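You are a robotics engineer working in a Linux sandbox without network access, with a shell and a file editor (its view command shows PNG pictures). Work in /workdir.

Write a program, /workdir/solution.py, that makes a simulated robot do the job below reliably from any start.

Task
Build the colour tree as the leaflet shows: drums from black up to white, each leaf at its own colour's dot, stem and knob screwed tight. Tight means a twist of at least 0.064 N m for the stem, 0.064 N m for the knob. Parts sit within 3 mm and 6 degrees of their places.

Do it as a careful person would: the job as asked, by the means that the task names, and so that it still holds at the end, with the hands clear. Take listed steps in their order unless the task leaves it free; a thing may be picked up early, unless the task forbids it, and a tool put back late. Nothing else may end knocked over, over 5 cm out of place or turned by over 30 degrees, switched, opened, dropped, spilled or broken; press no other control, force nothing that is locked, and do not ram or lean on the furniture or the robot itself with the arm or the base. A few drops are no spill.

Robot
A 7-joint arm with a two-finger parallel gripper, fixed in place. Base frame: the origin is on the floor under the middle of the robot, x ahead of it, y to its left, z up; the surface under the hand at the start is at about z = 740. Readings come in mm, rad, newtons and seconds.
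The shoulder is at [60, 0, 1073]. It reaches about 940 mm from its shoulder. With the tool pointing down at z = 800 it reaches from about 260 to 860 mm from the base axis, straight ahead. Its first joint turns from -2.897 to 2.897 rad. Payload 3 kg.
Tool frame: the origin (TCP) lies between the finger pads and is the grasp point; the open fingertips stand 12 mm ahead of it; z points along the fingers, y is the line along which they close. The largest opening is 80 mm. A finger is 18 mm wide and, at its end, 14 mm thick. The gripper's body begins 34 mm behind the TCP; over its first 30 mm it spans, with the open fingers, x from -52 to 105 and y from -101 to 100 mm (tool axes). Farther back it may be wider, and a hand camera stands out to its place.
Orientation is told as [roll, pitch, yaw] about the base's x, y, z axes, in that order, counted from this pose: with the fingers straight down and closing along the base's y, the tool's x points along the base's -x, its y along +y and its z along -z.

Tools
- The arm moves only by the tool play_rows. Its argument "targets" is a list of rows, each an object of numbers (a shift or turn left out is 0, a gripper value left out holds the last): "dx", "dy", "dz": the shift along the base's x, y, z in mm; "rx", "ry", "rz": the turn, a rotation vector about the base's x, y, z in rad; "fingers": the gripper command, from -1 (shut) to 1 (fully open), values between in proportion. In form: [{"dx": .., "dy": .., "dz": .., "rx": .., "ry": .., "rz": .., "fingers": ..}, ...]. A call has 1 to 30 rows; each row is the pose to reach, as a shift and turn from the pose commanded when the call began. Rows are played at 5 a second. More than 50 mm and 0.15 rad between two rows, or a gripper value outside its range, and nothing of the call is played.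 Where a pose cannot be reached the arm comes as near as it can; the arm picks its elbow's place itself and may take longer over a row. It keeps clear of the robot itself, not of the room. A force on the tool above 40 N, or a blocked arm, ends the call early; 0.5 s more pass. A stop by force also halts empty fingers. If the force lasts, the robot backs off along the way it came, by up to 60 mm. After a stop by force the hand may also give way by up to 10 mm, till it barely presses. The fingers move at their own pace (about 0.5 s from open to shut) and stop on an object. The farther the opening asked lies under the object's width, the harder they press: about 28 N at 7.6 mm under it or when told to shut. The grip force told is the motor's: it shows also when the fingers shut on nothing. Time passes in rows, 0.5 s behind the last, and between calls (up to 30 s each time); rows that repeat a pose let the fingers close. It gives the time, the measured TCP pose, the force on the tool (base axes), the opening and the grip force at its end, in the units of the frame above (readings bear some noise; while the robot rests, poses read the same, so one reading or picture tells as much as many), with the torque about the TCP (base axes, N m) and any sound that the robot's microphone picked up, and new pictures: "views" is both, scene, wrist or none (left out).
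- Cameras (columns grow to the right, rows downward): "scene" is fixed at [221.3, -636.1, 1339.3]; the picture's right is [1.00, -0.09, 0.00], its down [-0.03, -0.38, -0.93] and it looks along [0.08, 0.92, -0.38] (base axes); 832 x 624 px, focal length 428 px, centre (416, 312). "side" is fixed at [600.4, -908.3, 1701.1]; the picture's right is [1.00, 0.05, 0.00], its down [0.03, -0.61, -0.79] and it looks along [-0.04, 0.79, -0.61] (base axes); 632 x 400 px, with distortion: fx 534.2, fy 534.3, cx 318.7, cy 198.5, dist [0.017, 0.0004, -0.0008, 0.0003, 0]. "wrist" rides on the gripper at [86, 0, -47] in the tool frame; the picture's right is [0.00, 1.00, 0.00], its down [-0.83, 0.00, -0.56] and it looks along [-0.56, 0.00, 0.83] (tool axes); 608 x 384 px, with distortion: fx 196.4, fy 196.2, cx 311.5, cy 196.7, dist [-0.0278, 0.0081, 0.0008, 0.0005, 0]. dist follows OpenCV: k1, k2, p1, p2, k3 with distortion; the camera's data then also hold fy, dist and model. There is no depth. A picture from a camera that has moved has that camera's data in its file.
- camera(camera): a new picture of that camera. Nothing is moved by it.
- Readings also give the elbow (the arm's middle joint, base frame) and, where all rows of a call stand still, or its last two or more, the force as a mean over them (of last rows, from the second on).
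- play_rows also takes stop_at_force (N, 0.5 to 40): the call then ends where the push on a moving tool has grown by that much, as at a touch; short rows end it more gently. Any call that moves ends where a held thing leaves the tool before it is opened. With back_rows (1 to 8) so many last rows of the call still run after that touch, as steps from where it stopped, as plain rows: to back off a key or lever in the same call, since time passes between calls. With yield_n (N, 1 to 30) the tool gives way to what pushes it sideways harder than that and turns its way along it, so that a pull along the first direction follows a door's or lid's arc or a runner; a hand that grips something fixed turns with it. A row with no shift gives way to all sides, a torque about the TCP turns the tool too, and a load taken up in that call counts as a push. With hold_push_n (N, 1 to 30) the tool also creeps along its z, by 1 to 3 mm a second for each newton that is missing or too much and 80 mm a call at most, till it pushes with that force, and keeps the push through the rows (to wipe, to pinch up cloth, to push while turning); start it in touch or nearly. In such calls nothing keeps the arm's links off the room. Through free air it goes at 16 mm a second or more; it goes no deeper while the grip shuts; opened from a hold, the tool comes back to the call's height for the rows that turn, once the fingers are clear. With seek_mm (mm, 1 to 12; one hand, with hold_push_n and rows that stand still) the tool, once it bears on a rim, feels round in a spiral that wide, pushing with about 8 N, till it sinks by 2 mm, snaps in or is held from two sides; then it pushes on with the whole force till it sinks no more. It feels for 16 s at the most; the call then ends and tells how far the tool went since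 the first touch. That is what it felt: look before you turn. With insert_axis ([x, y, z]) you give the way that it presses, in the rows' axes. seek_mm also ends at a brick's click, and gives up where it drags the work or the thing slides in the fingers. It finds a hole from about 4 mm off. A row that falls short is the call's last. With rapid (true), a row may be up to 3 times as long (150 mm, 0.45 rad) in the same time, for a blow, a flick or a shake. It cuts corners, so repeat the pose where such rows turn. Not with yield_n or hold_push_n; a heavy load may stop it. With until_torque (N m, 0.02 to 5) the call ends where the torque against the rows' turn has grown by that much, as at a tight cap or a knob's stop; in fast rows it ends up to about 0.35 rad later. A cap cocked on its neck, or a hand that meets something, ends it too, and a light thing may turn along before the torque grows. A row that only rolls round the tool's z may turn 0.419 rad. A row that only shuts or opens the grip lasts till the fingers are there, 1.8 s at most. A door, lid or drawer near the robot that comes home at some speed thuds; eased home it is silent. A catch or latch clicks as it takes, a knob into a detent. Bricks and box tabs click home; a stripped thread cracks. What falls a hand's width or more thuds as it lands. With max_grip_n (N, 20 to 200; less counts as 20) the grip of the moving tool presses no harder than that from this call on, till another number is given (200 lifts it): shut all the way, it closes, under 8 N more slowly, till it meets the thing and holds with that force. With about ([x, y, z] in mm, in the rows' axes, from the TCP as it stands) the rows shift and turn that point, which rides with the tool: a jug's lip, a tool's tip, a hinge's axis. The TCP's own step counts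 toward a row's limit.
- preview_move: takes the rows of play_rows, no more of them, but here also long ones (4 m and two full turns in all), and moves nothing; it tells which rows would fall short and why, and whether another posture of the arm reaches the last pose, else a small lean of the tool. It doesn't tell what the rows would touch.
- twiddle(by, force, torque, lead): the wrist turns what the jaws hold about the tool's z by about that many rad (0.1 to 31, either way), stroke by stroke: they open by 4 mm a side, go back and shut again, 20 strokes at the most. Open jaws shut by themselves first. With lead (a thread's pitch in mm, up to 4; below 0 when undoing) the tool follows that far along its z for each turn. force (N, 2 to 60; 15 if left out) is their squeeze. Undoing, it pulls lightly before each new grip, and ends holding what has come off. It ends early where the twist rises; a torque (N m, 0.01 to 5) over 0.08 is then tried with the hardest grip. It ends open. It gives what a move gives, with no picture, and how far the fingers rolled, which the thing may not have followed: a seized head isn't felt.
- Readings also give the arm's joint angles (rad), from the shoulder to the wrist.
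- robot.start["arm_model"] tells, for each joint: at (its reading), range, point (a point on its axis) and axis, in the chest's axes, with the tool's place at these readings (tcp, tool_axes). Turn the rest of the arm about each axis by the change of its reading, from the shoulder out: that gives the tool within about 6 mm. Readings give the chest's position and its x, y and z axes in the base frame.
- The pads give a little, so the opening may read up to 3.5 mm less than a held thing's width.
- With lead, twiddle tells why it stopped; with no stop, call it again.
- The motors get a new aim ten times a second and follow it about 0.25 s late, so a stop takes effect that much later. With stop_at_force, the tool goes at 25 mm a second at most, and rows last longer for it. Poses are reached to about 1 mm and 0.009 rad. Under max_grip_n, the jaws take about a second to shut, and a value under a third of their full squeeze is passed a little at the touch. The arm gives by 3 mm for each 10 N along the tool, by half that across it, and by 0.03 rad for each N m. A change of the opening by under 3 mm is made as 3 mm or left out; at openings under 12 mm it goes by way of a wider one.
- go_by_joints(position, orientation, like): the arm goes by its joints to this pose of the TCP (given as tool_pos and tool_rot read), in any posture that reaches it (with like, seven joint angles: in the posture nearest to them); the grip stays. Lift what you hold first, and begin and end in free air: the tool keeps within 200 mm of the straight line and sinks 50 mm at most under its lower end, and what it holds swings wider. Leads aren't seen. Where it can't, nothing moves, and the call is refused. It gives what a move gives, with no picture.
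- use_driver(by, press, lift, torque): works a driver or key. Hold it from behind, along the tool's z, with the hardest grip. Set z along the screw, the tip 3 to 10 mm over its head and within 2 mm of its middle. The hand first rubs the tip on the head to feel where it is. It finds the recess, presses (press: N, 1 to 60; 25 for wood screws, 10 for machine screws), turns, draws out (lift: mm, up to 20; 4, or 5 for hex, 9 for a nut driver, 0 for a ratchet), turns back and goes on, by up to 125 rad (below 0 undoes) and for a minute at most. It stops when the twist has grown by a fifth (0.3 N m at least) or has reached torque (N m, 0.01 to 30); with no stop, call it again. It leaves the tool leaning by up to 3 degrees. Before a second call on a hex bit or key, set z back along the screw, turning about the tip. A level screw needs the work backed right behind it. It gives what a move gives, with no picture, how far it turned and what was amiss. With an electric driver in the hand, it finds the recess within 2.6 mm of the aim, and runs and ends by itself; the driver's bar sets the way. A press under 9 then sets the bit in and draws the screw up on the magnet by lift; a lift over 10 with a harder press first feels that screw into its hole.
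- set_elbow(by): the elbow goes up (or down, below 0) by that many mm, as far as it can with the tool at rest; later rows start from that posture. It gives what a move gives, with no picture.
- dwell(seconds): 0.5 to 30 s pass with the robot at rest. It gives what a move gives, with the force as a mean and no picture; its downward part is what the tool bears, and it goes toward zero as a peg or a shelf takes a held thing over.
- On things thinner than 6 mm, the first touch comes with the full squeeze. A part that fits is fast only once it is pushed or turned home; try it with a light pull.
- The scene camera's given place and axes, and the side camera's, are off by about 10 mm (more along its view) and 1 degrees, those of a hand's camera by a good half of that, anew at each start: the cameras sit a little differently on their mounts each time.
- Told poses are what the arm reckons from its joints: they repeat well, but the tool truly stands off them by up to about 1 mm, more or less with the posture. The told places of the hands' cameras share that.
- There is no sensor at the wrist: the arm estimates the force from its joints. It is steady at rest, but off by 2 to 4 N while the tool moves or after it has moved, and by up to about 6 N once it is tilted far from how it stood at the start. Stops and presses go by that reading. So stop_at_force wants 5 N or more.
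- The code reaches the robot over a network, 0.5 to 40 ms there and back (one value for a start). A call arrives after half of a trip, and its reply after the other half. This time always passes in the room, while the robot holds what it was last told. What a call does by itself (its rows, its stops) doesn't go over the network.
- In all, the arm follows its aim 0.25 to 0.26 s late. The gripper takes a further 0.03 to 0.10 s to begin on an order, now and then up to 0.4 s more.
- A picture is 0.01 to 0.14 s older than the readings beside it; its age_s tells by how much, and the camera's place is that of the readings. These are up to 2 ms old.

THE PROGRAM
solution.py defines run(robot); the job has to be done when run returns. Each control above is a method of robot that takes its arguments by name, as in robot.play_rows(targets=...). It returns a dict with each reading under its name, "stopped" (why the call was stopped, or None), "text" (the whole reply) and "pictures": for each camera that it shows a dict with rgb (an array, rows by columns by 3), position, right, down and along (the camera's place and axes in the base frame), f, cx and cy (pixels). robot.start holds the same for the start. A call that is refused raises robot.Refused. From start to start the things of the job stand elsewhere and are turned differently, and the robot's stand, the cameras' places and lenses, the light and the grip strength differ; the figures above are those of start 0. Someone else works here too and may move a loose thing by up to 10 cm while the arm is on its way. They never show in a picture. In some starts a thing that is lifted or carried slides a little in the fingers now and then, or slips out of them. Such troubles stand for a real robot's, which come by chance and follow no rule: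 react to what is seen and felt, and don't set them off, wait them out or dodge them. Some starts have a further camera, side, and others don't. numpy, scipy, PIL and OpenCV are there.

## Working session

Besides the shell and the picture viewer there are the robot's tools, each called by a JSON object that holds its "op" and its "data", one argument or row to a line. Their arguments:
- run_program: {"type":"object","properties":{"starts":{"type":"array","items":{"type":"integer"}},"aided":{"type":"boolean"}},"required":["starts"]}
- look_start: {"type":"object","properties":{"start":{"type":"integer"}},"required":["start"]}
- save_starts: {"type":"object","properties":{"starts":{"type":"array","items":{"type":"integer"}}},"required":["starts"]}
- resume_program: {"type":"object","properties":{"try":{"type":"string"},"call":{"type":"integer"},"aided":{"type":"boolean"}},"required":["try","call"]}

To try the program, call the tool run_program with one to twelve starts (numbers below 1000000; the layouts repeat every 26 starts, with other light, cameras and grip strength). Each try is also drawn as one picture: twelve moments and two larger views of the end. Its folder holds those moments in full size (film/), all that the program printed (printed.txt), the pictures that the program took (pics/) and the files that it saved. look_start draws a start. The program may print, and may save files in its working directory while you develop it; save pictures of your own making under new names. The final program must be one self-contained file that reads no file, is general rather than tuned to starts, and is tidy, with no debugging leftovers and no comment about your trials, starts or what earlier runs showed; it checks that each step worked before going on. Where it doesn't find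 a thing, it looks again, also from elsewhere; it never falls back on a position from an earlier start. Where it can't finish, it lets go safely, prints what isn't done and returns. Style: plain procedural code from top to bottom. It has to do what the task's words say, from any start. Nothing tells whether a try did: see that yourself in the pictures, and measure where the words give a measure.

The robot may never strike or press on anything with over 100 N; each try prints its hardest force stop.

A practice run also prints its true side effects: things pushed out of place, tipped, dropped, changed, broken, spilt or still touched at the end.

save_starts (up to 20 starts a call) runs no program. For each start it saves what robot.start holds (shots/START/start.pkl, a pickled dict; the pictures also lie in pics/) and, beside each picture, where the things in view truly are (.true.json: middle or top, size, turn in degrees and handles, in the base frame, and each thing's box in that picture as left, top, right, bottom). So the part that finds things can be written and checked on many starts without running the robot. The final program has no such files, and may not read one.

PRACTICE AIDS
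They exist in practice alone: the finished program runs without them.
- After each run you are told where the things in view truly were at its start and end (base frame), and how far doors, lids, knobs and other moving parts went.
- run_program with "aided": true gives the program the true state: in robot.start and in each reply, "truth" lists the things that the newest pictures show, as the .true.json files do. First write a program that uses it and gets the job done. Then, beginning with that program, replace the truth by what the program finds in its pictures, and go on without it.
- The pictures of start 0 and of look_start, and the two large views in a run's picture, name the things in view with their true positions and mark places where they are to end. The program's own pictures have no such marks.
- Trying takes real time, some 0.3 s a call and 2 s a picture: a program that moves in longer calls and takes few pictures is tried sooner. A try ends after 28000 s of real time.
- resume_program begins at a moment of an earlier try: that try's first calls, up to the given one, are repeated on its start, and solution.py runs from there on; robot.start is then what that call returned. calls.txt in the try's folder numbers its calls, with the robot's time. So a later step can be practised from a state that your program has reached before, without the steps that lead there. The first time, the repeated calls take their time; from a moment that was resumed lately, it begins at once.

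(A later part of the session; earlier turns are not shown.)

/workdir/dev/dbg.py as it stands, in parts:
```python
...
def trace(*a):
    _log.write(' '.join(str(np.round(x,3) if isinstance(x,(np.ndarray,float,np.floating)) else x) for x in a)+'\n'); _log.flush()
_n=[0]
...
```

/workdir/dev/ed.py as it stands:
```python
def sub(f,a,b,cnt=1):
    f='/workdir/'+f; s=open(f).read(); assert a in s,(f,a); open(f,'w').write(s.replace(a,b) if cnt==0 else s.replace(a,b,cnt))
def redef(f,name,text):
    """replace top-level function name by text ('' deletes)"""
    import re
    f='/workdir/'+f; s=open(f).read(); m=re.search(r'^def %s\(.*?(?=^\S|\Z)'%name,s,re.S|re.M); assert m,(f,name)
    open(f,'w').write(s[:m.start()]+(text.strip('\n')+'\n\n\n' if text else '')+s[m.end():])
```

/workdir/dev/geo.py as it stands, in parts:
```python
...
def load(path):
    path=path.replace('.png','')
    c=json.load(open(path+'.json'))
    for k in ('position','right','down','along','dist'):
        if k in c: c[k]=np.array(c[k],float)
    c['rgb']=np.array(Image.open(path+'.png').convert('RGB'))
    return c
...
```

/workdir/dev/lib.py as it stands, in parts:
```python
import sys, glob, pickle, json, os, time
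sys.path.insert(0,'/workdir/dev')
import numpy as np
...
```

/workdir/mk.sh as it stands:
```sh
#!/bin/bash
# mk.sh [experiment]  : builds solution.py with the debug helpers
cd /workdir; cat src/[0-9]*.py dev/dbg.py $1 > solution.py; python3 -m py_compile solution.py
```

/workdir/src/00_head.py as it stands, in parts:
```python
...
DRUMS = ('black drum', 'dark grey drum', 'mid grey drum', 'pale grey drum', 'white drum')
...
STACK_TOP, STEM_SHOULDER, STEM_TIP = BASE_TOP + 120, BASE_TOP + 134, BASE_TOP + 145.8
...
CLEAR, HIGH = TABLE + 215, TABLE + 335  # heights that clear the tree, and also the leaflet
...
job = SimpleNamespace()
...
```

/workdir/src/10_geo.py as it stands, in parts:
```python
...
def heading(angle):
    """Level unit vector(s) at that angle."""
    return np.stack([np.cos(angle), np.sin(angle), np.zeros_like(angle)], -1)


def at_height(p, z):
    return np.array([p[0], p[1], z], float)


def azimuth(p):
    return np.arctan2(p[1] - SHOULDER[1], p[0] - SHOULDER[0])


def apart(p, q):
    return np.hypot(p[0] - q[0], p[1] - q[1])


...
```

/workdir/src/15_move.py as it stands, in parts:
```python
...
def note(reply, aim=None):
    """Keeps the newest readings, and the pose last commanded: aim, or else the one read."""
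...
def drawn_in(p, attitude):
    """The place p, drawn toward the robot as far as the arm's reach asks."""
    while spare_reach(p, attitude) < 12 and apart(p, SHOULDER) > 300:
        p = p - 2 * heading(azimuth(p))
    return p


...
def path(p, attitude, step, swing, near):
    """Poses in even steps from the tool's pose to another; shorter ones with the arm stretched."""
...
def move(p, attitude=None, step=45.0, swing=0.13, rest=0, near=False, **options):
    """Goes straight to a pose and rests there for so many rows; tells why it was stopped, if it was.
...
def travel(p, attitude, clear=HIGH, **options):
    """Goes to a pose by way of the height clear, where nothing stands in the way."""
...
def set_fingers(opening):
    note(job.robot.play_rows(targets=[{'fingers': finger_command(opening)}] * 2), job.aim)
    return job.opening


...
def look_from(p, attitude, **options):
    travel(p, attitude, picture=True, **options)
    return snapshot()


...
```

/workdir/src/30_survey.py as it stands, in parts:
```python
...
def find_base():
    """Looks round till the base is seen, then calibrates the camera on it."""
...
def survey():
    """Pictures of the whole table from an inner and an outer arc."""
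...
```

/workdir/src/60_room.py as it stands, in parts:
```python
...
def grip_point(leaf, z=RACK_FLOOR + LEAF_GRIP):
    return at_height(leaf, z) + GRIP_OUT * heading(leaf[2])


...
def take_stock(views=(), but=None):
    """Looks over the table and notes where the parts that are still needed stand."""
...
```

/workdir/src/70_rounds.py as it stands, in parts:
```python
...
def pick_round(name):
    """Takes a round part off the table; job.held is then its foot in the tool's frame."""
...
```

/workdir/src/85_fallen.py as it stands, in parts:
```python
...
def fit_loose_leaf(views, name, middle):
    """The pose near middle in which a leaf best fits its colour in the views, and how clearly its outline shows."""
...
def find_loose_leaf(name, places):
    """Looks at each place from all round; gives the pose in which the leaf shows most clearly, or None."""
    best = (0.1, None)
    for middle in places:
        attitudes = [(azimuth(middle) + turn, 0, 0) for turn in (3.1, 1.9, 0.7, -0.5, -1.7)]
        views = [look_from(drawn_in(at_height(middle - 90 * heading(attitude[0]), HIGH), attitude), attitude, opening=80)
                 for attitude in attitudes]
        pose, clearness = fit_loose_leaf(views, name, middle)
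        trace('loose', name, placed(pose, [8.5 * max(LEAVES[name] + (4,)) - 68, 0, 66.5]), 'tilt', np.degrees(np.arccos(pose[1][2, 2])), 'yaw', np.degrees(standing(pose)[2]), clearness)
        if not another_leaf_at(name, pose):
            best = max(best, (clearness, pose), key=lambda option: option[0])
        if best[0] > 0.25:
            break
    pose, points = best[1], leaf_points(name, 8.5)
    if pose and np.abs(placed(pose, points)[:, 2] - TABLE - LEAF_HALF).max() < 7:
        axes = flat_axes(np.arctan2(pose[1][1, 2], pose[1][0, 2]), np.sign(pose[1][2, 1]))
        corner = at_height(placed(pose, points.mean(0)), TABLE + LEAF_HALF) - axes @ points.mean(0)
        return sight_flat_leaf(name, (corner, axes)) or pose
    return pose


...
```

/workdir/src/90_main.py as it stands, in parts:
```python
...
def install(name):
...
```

```bash
cd /workdir; sed -n 60,140p src/10_geo.py; cat src/30_survey.py; grep -n "^def " src/50_leaves.py src/20_base.py; sed -n '/^def likeness/,/^def [a-z_]*(.*):$/p;/^def colour_volume/,/^$/p;/^def evolve/,/^$/p' src/50_leaves.py; cat dev/dbg.py
```

```text
def camera_pose(view, mount=None):
    """The camera's place and axes, corrected for how it truly sits on its mount."""
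    mount = job.mount if mount is None else mount
    return view.place + mount[:3] @ view.axes + mount[6] * UP, turned(mount[3:6]).T @ view.axes


def project(view, points, mount=None):
    """Pixels of points; what lies behind or far beside the camera lands outside the picture."""
    place, axes = camera_pose(view, mount)
    q = (np.asarray(points, float) - place) @ axes.T
    depth = np.maximum(q[..., 2], 1e-3)
    x, y = np.clip(q[..., 0] / depth, -3, 3), np.clip(q[..., 1] / depth, -3, 3)
    k1, k2, p1, p2, k3 = view.dist
    r = x * x + y * y
    g = 1 + r * (k1 + r * (k2 + r * k3))
    return view.centre + view.focal * np.stack([x * g + 2 * p1 * x * y + p2 * (r + 2 * x * x),
                                                y * g + p1 * (r + 2 * y * y) + 2 * p2 * x * y], -1)


def in_sight(view, points):
    """Which points lie in the picture and are not behind the robot's own hand."""
    uv = project(view, points)
    rows, columns = view.rgb.shape[:2]
    framed = (uv[..., 0] > 2) & (uv[..., 0] < columns - 3) & (uv[..., 1] > 2) & (uv[..., 1] < rows - 45)
    eye = (camera_pose(view)[0] - view.tcp) @ view.tool
    ray = (np.asarray(points, float) - view.tcp) @ view.tool - eye
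    for x in (-12.0, 0.0, 12.0):
        t = (x - eye[0]) / np.minimum(ray[..., 0], -1e-6)
        side = np.abs(eye[1] + t * ray[..., 1]) - view.opening / 2
        z = eye[2] + t * ray[..., 2]
        framed &= ~((t < 1) & (z < 15) & (side > -3) & (side < 19 + np.clip(8 - z, 0, 40)))
    return framed


def sample(image, uv):
    """Picture values at an array of pixels."""
    flat = np.asarray(uv, np.float32).reshape(-1, 2)
    padded = np.concatenate([flat, np.zeros((-len(flat) % 512, 2), np.float32)]).reshape(-1, 512, 2)
    values = cv2.remap(image, padded[..., 0], padded[..., 1], cv2.INTER_LINEAR, borderMode=cv2.BORDER_REPLICATE)
    return values.reshape(-1, *image.shape[2:])[:len(flat)].reshape(np.shape(uv)[:-1] + image.shape[2:])


def colours_at(view, points):
    return sample(view.rgb, project(view, points))


def level_grid(middle, half, step):
    """A square of points on the level plane through middle; columns run along x, rows along y."""
    ticks = np.arange(-half, half + step / 2, step)
    x, y = np.meshgrid(ticks, ticks)
    return np.asarray(middle, float) + np.stack([x, y, np.zeros_like(x)], -1)


def blurred(image, sigma):
    return cv2.GaussianBlur(np.asarray(image, np.float32), (0, 0), sigma)


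def shifted(image, dx, dy):
    """The image as read dx columns and dy rows further on."""
    return cv2.warpAffine(image, np.array([[1.0, 0, -dx], [0, 1.0, -dy]]), image.shape[1::-1])


def evolve(cost, trials, spread, generations):
    """The row of least cost, bred from the best of the trials by ever smaller chance steps."""
    chance = np.random.default_rng(0)
    for generation in range(generations):
        best = trials[np.argsort(cost(trials))[:30]]
        steps = chance.normal(size=(300, len(spread))) * spread * 0.86 ** generation
        trials = np.concatenate([best, np.repeat(best, 10, 0) + steps])
    return best[0]


def tint(rgb):
    """Colour without its brightness."""
    rgb = np.asarray(rgb, np.float32) + 6
    return rgb / np.linalg.norm(rgb, axis=-1, keepdims=True)


# ---------------------------------------------------------------- getting to know the table

def learn_colours(views):
    """Takes the table's colour from round the base, and each leaf's hue from its dot."""
    ring = at_height(job.base, TABLE) + 135 * heading(np.arange(90) * np.pi / 45)
    job.table_colour = np.median(np.concatenate([colours_at(v, ring)[in_sight(v, ring)] for v in views]), 0)
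    dots = np.median([colours_at(view, dot_places(job.base)) for view in views], 0)
    job.hues = dict(zip(DOTS, hue_and_saturation(dots)[0]))


def find_base():
    """Looks round till the base is seen, then calibrates the camera on it."""
    here = azimuth(job.tcp)
    for angle in (0.45, here, -0.2, 1.1, -0.85, 1.7, -1.5):
        view = look_round(angle, 500)
        score, base = search_base(view, SHOULDER + 560 * heading(angle), 480)
        if score < 2:
            continue
        middle, toward = at_height(base, DOT_Z), azimuth(base)
        views = [look_at(middle, distance, (toward + yaw, pitch, 0), clear=TABLE + 220)
                 for distance, yaw, pitch in ((290, -1.5, 0.35), (280, -0.5, -0.05), (270, 0.4, 0.3),
                                              (380, 1.3, 0.15), (260, 2.6, 0.45))]
        base = calibrate(views + [view], base)
        if base is not None:
            job.base = base
            learn_colours(views)
            return views + [view]
    raise Stuck('the base was not found')


def survey():
    """Pictures of the whole table from an inner and an outer arc."""
    toward = azimuth(job.base)
    stations = ((0, 440), (0.5, 440), (0.95, 520), (0.62, 690), (0.3, 690), (-0.3, 690), (-0.62, 690),
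                (-0.9, 560), (-0.5, 440))
    return [look_round(toward + turn, radius, 0.12) for turn, radius in stations]


src/50_leaves.py:4:def hue_and_saturation(rgb):
src/50_leaves.py:11:def likeness(name, hue, saturation, wood=0.44):
src/50_leaves.py:20:def colour_volume(views, points, names):
src/50_leaves.py:32:def match_leaf(views, name, middle, floor=RACK_FLOOR):
src/50_leaves.py:55:def slots_apart(leaf, other):
src/50_leaves.py:64:def rack_slot(rack, number):
src/50_leaves.py:69:def top_edge(leaf, name, top=RACK_FLOOR + LEAF_HEIGHT):
src/50_leaves.py:73:def find_leaves(views, names):
src/50_leaves.py:113:def leaf_pose(leaf, floor, tilt=0.0):
src/50_leaves.py:119:def standing(pose):
src/50_leaves.py:124:def leaf_boxes(name):
src/50_leaves.py:131:def bearing(eye, points):
src/50_leaves.py:136:def pierce(name, eye, bearings):
src/50_leaves.py:146:def leaf_corners(name, eye):
src/50_leaves.py:155:def fit_leaf_sideways(view, name, pose, reach):
src/50_leaves.py:179:def fit_leaf_lengthwise(view, name, pose, reach):
src/50_leaves.py:213:def fit_leaf(view, name, pose):
src/50_leaves.py:219:def colour_name(view, name, pose, names):
src/20_base.py:3:def dot_places(base):
src/20_base.py:8:def search_base(view, middle, half, last=None):
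src/20_base.py:41:def locate_dot(view, guess):
src/20_base.py:61:def dots_in(view, base):
src/20_base.py:68:def calibrate(views, base):
src/20_base.py:92:def update_base(view):
def likeness(name, hue, saturation, wood=0.44):
    """How much colours look like the leaf of that name, from 0 to 1. Hues within wood of the table's must be vivid."""
    to_others = np.array([wrap(other - job.hues[name]) for key, other in job.hues.items() if key != name])
    off = wrap(hue - job.hues[name])
    gap = np.where(off > 0, to_others[to_others > 0].min(), -to_others[to_others < 0].max())
    least = 0.15 + 0.42 * np.exp(-(wrap(hue - 0.53) / wood) ** 2)
    return np.exp(-(off / (0.5 * gap)) ** 4) * np.clip((saturation - least) / 0.15, 0, 1)


def colour_volume(views, points, names):
def colour_volume(views, points, names):
    """For each name, the share of the views in which each point has that leaf's colour."""
    total, count = np.zeros((len(names),) + points.shape[:-1], np.float32), 0.0
    for view in views:
        distance = np.linalg.norm(points - view.place, axis=-1)
        seen = in_sight(view, points) * np.minimum(1, (300 / distance) ** 2)
        hue, saturation = hue_and_saturation(colours_at(view, points))
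        total += [likeness(name, hue, saturation) * seen for name in names]
        count = count + seen
    return total / (count + 0.2 * len(views))

import pickle as _pk
np.set_printoptions(suppress=True, linewidth=200)
_log=open('log.txt','w')
def trace(*a):
    _log.write(' '.join(str(np.round(x,3) if isinstance(x,(np.ndarray,float,np.floating)) else x) for x in a)+'\n'); _log.flush()
_n=[0]
def keep(view):
    _n[0]+=1
    d=dict(vars(view)); d['rgb']=view.rgb.astype(np.uint8); d['truth']=job.reply.get('truth'); d['mount']=job.mount; d['base']=getattr(job,'base',None)
    _pk.dump(d,open('view%03d.pkl'%_n[0],'wb')); trace('view',_n[0])
    for t in d['truth'] or []:
        if t['name'].replace(' colour leaf','').replace(' disc','')==getattr(job,'now',None):
            q=(np.array(t['centre'])-view.tcp)@view.tool
            if 'leaf' in t['name']: q=q+[68-t['size'][0]/2,0,66.5]
            trace('true',job.now,t['centre'],np.round(q,1),'tilt',t['tilt'],'yaw',t['yaw'],t['foot_top_z'])
def dump_state(name='state.pkl'):
    _pk.dump({k:v for k,v in vars(job).items() if k not in ('robot','reply')},open(name,'wb'))
def load_state(path,robot):
    vars(job).update(_pk.load(open(path,'rb'))); job.robot=robot; note(robot.start)
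def brief(tag):
    t=[l for l in job.reply['text'].split('\n') if not l.startswith(('chest','elbow','joint','pictures','tool_rot'))]
    trace(tag,'|','; '.join(t))

def over(name,h,lat=0,rad=0):
    a=job.base[2]+DOT_ANGLES[list(DOTS).index(name)]
    p=at_height(job.base,BASE_TOP+128+h)+(SLOT_START+34+rad)*heading(a)+lat*heading(a+np.pi/2)
    return p,within_wrist_range((a+np.pi,0,0),p)
def foot(name,x=0):
    p,a=over(name,0); F=np.array([heading(a[0]+np.pi),heading(a[0]-np.pi/2),UP])
    return F@(job.tcp+job.tool@[x,0,128]-(p-128*UP))
def tr(name):
    for t in job.reply.get('truth') or []:
        if t['name'].startswith(name): return t
def say(tag,name='light blue'):
    snapshot(); t=tr(name); print(tag, t and (t['centre'],t['tilt'],t['yaw'],t['foot_top_z']), 'open',job.opening,'tcp',job.tcp,'att',job.attitude.round(3))
    return t
def resume(robot):
    vars(job).update(_pk.loads(STATE)); job.robot=robot; note(robot.start)
```

```bash
cd /workdir; cat src/80_planting.py; sed -n '/^def fit_leaf_sideways/,/^def [a-z_]*(.*):$/p' src/50_leaves.py
```

```text
# ---------------------------------------------------------------- handling the leaves

def facing(leaf):
    """The attitude in which the camera looks at a leaf's stepped edge."""
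    return within_wrist_range((leaf[2] + np.pi, 0, 0), grip_point(leaf))


def sight_leaf(name, leaf, floor=RACK_FLOOR):
    """A standing leaf's place from a look at its edge, or None if it doesn't stand near there."""
    for _ in range(3):
        p = grip_point(leaf, floor + LEAF_GRIP + 51)
        view = look_from(p, facing(leaf), clear=CLEAR, opening=30)
        if apart(job.tcp, p) > 25:
            return None
        pose, sides = fit_leaf(view, name, leaf_pose(leaf, floor))
        leaf, before = standing(pose), leaf
        trace('leaf', name, leaf, leaf - before, sides, colour_name(view, name, pose, LEAVES))
        if sides < 0.3 or colour_name(view, name, pose, rack_of(name)) != name:
            return None
        if apart(leaf, before) < 4 and abs(wrap(leaf[2] - before[2])) < 0.04:
            return leaf
    return None


def grip_standing_leaf(leaf, floor):
    """Shuts the fingers on a standing leaf's faces; job.held is then its pose in the tool's frame."""
    p = grip_point(leaf, floor + LEAF_GRIP)
    move(p + 32 * UP, facing(leaf), opening=17)
    if not move(p, facing(leaf), step=5, rest=2, stop_at_force=8):
        set_fingers(0)
        job.held = ((leaf_pose(leaf, floor)[0] - job.tcp) @ job.tool * [1, 0, 1], FACE_GRIP)
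        if holding(2 * LEAF_HALF):
            return True
    let_go(17)
    return False


def grip_leaf(name):
    """Grips a leaf in its slot of the rack; tells whether it stood there and is held."""
    leaf = sight_leaf(name, job.slots[name])
    if leaf is not None:
        job.slots[name] = leaf
    return leaf is not None and grip_standing_leaf(leaf, RACK_FLOOR)


def lift_leaf(width=2 * LEAF_HALF):
    """Lifts the gripped leaf clear of its neighbours; tells whether it is still held."""
    move(job.aim[0] + 28 * UP, step=8)
    move(job.tcp + 120 * UP, step=20, near=True)
    return job.opening > max(1, width - 5)


def move_rack(name, leaf):
    """Notes that the named leaf has that pose now, and that its rack has gone with it."""
    job.slots.update({other: rack_slot(leaf, number) for other, number in rack_of(name).items()})


def rack_paths(start, plans, pivots):
    """Poses of a gripped leaf's middle as it turns its rack about pivots and drives it, by turns."""
    poses = [np.tile(start, (len(plans), 1))]
    for stage in range(3):
        turn, share, drive = plans[:, 3 * stage:3 * stage + 3].T
        x, y, angle = poses[-1].T
        pivot = pivots * np.clip(share, 0, 1)
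        for t in (0.25, 0.5, 0.75, 1):
            new = angle + t * turn
            poses.append(np.stack([x + pivot * (np.sin(new) - np.sin(angle)),
                                   y + pivot * (np.cos(angle) - np.cos(new)), new], 1))
        x, y, angle = poses[-1].T
        poses += [np.stack([x - t * drive * np.sin(angle), y + t * drive * np.cos(angle), angle], 1)
                  for t in (1 / 3, 2 / 3, 1)]
    return np.stack(poses, 1)


def plan_steering(handle):
    """A way to slide a rack by one of its leaves, so that all in it are in reach, near its home."""
    rack = rack_of(handle)
    middle = RACK_PITCH * (min(rack.values()) + max(rack.values())) / 2
    start, home = ([*grip_point(leaf)[:2], leaf[2]] for leaf in (job.slots[handle], job.home[handle]))
    left = RACK_PITCH * np.array([number for name, number in rack.items() if name not in job.done])
    points = np.unique(np.round(obstacles([*rack, 'rack']) / [8, 8, 1]) * [8, 8, 1], axis=0)
    points = points[(np.linalg.norm(points[:, :2] - start[:2], axis=1) < 300) & (points[:, 2] < STACK_TOP - 30)]
    weights = np.where(points[:, 2] < BASE_TOP - 1, 1.0, 6.0)

    def cost(plans):
        paths = rack_paths(start, plans, middle)
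        places, along, across = paths * [1, 1, 0], heading(paths[..., 2]), heading(paths[..., 2] + np.pi / 2)
        centres = places + middle * across
        gaps = np.maximum(np.abs(along @ points.T - np.sum(centres * along, 2)[..., None]) - 44,
                          np.abs(across @ points.T - np.sum(centres * across, 2)[..., None]) - 96)
        contact = (np.maximum(5 - gaps, 0) * weights).max(2)
        reach = np.linalg.norm((places - SHOULDER)[..., :2], axis=2).max(1)
        ends = np.linalg.norm((places[:, -1:] + left[:, None] * across[:, -1:] - SHOULDER)[..., :2], axis=2).max(1)
        away = np.linalg.norm(centres[:, -1] - at_height(home, 0) - middle * heading(home[2] + np.pi / 2), axis=1)
        length = np.linalg.norm(np.diff(paths, axis=1) * [1, 1, 95], axis=2).sum(1)
        return (contact.max(1) + contact.mean(1) + 5 * np.maximum(reach - 790, 0) + 5 * np.maximum(ends - 776, 0)
                + 0.3 * np.hypot(away, 95 * wrap(paths[:, -1, 2] - home[2])) + 0.04 * length)

    spread = np.tile([0.5, 0.6, 50], 3)
    plans = np.tile([0, 0.5, 0], 3) + np.random.default_rng(1).normal(size=(1500, 9)) * spread
    plan = evolve(cost, plans, 0.45 * spread, 27)
    trace('plan', handle, plan, cost(plan[None]))
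    return rack_paths(start, plan[None], middle)[0]


def steer_rack(handle):
    """Slides a rack over the table by one of its leaves."""
    if not grip_leaf(handle):
        return False
    z, yaw, angle = job.aim[0][2], facing(job.slots[handle])[0], job.slots[handle][2]
    for x, y, new in plan_steering(handle)[1:]:
        if move(np.array([x, y, z]), (yaw + new - angle, 0, 0), step=6, swing=0.05, stop_at_force=15):
            break
    angle = job.attitude[0] + np.pi
    move_rack(handle, np.array([*(job.tcp - GRIP_OUT * heading(angle))[:2], angle]))
    let_go(17)
    return True


def pick_leaf(name):
    """Draws a leaf out of its rack. A rack out of reach is first slid nearer, and later back."""
    def spare(other):
        return spare_reach(grip_point(job.slots[other]), facing(job.slots[other]))

    returned = False
    for _ in range(6):
        if name not in job.slots:
            take_stock()
            continue
        mates = [other for other in rack_of(name) if other not in job.done]
        astray = apart(job.slots[name], job.home[name]) > 20 or abs(wrap(job.slots[name][2] - job.home[name][2])) > 0.2
        if spare(name) < SPARE:
            going = steer_rack(max(mates, key=spare))
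        elif mates == [name] and astray and not returned:
            going = returned = steer_rack(name)
        elif grip_leaf(name) and lift_leaf():
            return
        else:
            going = False
        if not going:
            before = job.slots[name]
            take_stock(but=name)
            if apart(before, job.slots[name]) < 15:
                if not (spare(name) >= SPARE and grip_leaf(name) and lift_leaf()):
                    recover_leaf(name)
                return
    raise Stuck(f'the {name} leaf could not be picked up')


def leaf_in_hand():
    return job.tcp + job.tool @ job.held[0], job.tool @ job.held[1]


def over_slot(name, height, outward=0.0, sideways=0.0, tilt=0.0):
    """The tool's pose that has the held leaf's corner so far from the outer end of its slot's mouth."""
    corner, axes = leaf_pose(place_of(name), BASE_TOP + height, tilt)
    tool = axes @ job.held[1].T
    return corner + outward * heading(place_of(name)[2]) + sideways * axes[:, 1] - tool @ job.held[0], tool


def corner_depth():
    return BASE_TOP - leaf_in_hand()[0][2]


def steepest_tilt(name):
    """How far the held leaf can be tilted outward over its slot within the arm's reach."""
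    for tilt in (0.15, 0.12):
        p, tool = over_slot(name, 5, 5, 0, tilt)
        if spare_reach(p, attitude_of(tool)) > 15:
            return tilt
    return 0.09


def feel_corner(name):
    """Touches the base beside the slot with the held leaf's corner, in case it has slid in the fingers."""
    tilt = steepest_tilt(name)
    if go(over_slot(name, 70, 12, 8), step=30) or go(over_slot(name, 24, 5, 8, tilt), step=15, swing=0.05):
        return False
    if not go(over_slot(name, -8, 5, 8, tilt), step=4, stop_at_force=6) or not holding(2 * LEAF_HALF):
        return False
    trace('slid', name, -corner_depth())
    job.held = (job.held[0] + corner_depth() * UP @ job.tool, job.held[1])
    return not go(over_slot(name, 4, 5, 8, tilt), step=4)


def slip_into_slot(name, sweep, inset):
    """Sweeps the tilted leaf's corner across its slot till it drops in, then rights the leaf and seats it."""
    tilt = steepest_tilt(name)
    go(over_slot(name, 3, -inset, 0, tilt), step=4, rest=1)
    zigzag = zip(np.linspace(0.5, -2.5, 13), np.sin(np.arange(13) * np.pi / 4) * sweep)
    play([over_slot(name, height, -inset, side, tilt) for height, side in zigzag])
    play([over_slot(name, height, -inset, 0, tilt) for height in (-3.5, -4.5, -5.5, -6.5)], stop_at_force=6)
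    trace('probe', name, corner_depth(), job.reply['ft_force'])
    if corner_depth() < 4.5:
        return False
    play([over_slot(name, -6, 1.2, 0, t) for t in np.r_[tilt, np.linspace(tilt, 0, 8)]]
         + [over_slot(name, height, 0.5) for height in (-8, -10, -12, -14, -16, -17)], stop_at_force=8)
    trace('seat', name, corner_depth(), job.reply['ft_force'], job.attitude[1:])
    return corner_depth() > 12 and holding(2 * LEAF_HALF)


def fit_leaf_in_base(name):
    pick_leaf(name)
    for sweep, inset in ((2, 1.8), (2.5, 1.8), (3, 4), (3.5, 0)):
        p, tool = over_slot(name, 175, 12, 8)
        attitude = attitude_of(tool)
        if travel(drawn_in(p, attitude), attitude, p[2], picture=True) or not holding(2 * LEAF_HALF):
            return False
        check_base(snapshot())
        if feel_corner(name) and slip_into_slot(name, sweep, inset):
            return True
        move(job.tcp + 18 * UP, step=5)
        if not holding(2 * LEAF_HALF):
            return False
        go(over_slot(name, 50, 10), step=15, swing=0.05)
    return False


def fit_leaf_sideways(view, name, pose, reach):
    """Corrects a standing leaf's pose across its plane, from the sides of the strip that it makes edge-on."""
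    corner, axes = pose
    eye = (camera_pose(view)[0] - corner) @ axes
    ends = bearing(eye, leaf_corners(name, eye)[[0, -1]])
    near, far = pierce(name, eye, np.linspace(ends[0] + 0.015, ends[1] - 0.03, 70))
    used = (np.linalg.norm(near - eye, axis=1) < 300) & (near[:, 2] > 25)
    near, far = near[used], far[used]
    nearer = np.linalg.norm(near - eye, axis=1) / np.linalg.norm(far - eye, axis=1)
    ticks = np.arange(-2 * reach - 6, 2 * reach + 6, 0.2)
    edges = edge_strength(view, corner + near @ axes.T, np.tile(axes[:, 1], (len(near), 1)), ticks)
    offsets, turns = np.meshgrid(np.arange(-reach, reach, 0.15), np.arange(-reach, reach, 0.15))
    middle = offsets[..., None] + turns[..., None] * (near[:, 0] + 34) / 51
    rows = np.broadcast_to(np.arange(len(near)), middle.shape)
    score = 0
    for side in (-1, 1):
        edge = middle + side * LEAF_HALF
        edge = side * np.maximum(side * edge, side * (eye[1] + (edge - eye[1]) * nearer))
        score = score + map_coordinates(edges, [rows, (edge - ticks[0]) / 0.2], order=1).mean(2) / 2
    peak = np.unravel_index(score.argmax(), score.shape)
    offset, turn = offsets[peak], turns[peak]
    return (corner + axes[:, 1] * (offset + turn * 34 / 51), axes @ turned([0, 0, turn / 51])), score[peak]


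def fit_leaf_lengthwise(view, name, pose, reach):
```

```bash
cd /workdir; cat > /tmp/e.py <<'EOF'
import sys; sys.path.insert(0,'/workdir/dev')
from ed import *
sub('src/85_fallen.py','''        attitudes = [(azimuth(middle) + turn, 0, 0) for turn in (3.1, 1.9, 0.7, -0.5, -1.7)]
        views = [look_from(drawn_in(at_height(middle - 90 * heading(attitude[0]), HIGH), attitude), attitude, opening=80)
                 for attitude in attitudes]
        pose, clearness = fit_loose_leaf(views, name, middle)
''','''        pose, clearness = fit_loose_leaf(look_all_round(middle), name, middle)
''')
open('/workdir/src/15_move.py','a').write('''def look_all_round(middle):
    """Five pictures of a place, from high up and from all sides."""
    attitudes = [(azimuth(middle) + turn, 0, 0) for turn in (3.1, 1.9, 0.7, -0.5, -1.7)]
    return [look_from(drawn_in(at_height(middle - 90 * heading(attitude[0]), HIGH), attitude), attitude, opening=80)
            for attitude in attitudes]


''')
EOF
python3 /tmp/e.py
cat > dev/x37.py <<'EOF'
# drop drums in many ways, and take the pictures for a recovery
def run(robot):
    job.robot, job.mount = robot, np.zeros(7)
    job.parts, job.slots, job.home, job.done = {}, {}, {}, []
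    note(robot.start)
    rng=np.random.default_rng(int(abs(job.tcp[0])*10))
    take_stock(find_base())
    install('stem')
    first=int(rng.integers(0,2))
    for name in DRUMS[:first]: install(name)
    ways=rng.permutation(5)
    for k,name in enumerate([*DRUMS[first:],'crown']):
        job.now=name; trace('=====',name)
        try: pick_round(name)
        except Stuck: continue
        way=ways[k%5] if name!='crown' else int(rng.choice([0,2,3])); a=job.attitude.copy(); start=job.tcp.copy(); tree=at_height(job.base,CLEAR+10)
        if way==0: p=start+(tree-start)*rng.uniform(0,0.7); a[1:]+=rng.normal(size=2)*0.15
        if way==1: p=at_height(tree,STEM_TIP+30)+rng.uniform(8,20)*heading(rng.uniform(0,7))
        if way==2: p=tree+rng.uniform(45,95)*heading(rng.uniform(0,7)); a[1:]+=rng.normal(size=2)*0.1
        if way==3:
            s=min(job.slots.values(),key=lambda s:apart(s,start)); p=at_height(grip_point(s),CLEAR+10)+rng.normal(size=3)*[25,25,0]
        if way==4: p=at_height(start,800); a[1]=0.95; a[2]=0
        travel(drawn_in(p,a),a,CLEAR+10)
        set_fingers(70); move(at_height(job.tcp,HIGH),near=True); robot.dwell(seconds=2)
        n0=_n[0]; views=survey(); t=None
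        for f in range(n0+1,_n[0]+1):
            for u in _pk.load(open('view%03d.pkl'%f,'rb'))['truth']:
                if u['name'].startswith(name): t=u
        print(name,'way',way,t and (t['centre'],t['tilt'],t['foot_top_z']),'from',p.round(),'base',job.base[:2].round())
        if t and t['centre'][2]>700:
            look_all_round(np.array(t['centre'])+rng.normal(size=3)*8)
            _pk.dump(dict(name=name,first=n0+1,truth=t,job={k:v for k,v in vars(job).items() if k not in ('robot','reply','views')}),open('case_%d.pkl'%k,'wb'))
            job.parts[name]=at_height(t['centre'],t['foot_top_z'][0])
        else: job.parts.pop(name)
EOF
./mk.sh dev/x37.py; python3 - <<'EOF'
import pickle
d=pickle.load(open('/workdir/runs/036_start6/view030.pkl','rb')); print([t for t in d['truth'] if 'drum' in t['name']][0])
EOF
```

```text
{'name': 'black drum', 'centre': [559.0, 347.0, 776.0], 'size': [40.0, 38.0, 24.0], 'yaw': 87.0, 'tilt': 0, 'foot_top_z': [764.0, 788.0]}
```

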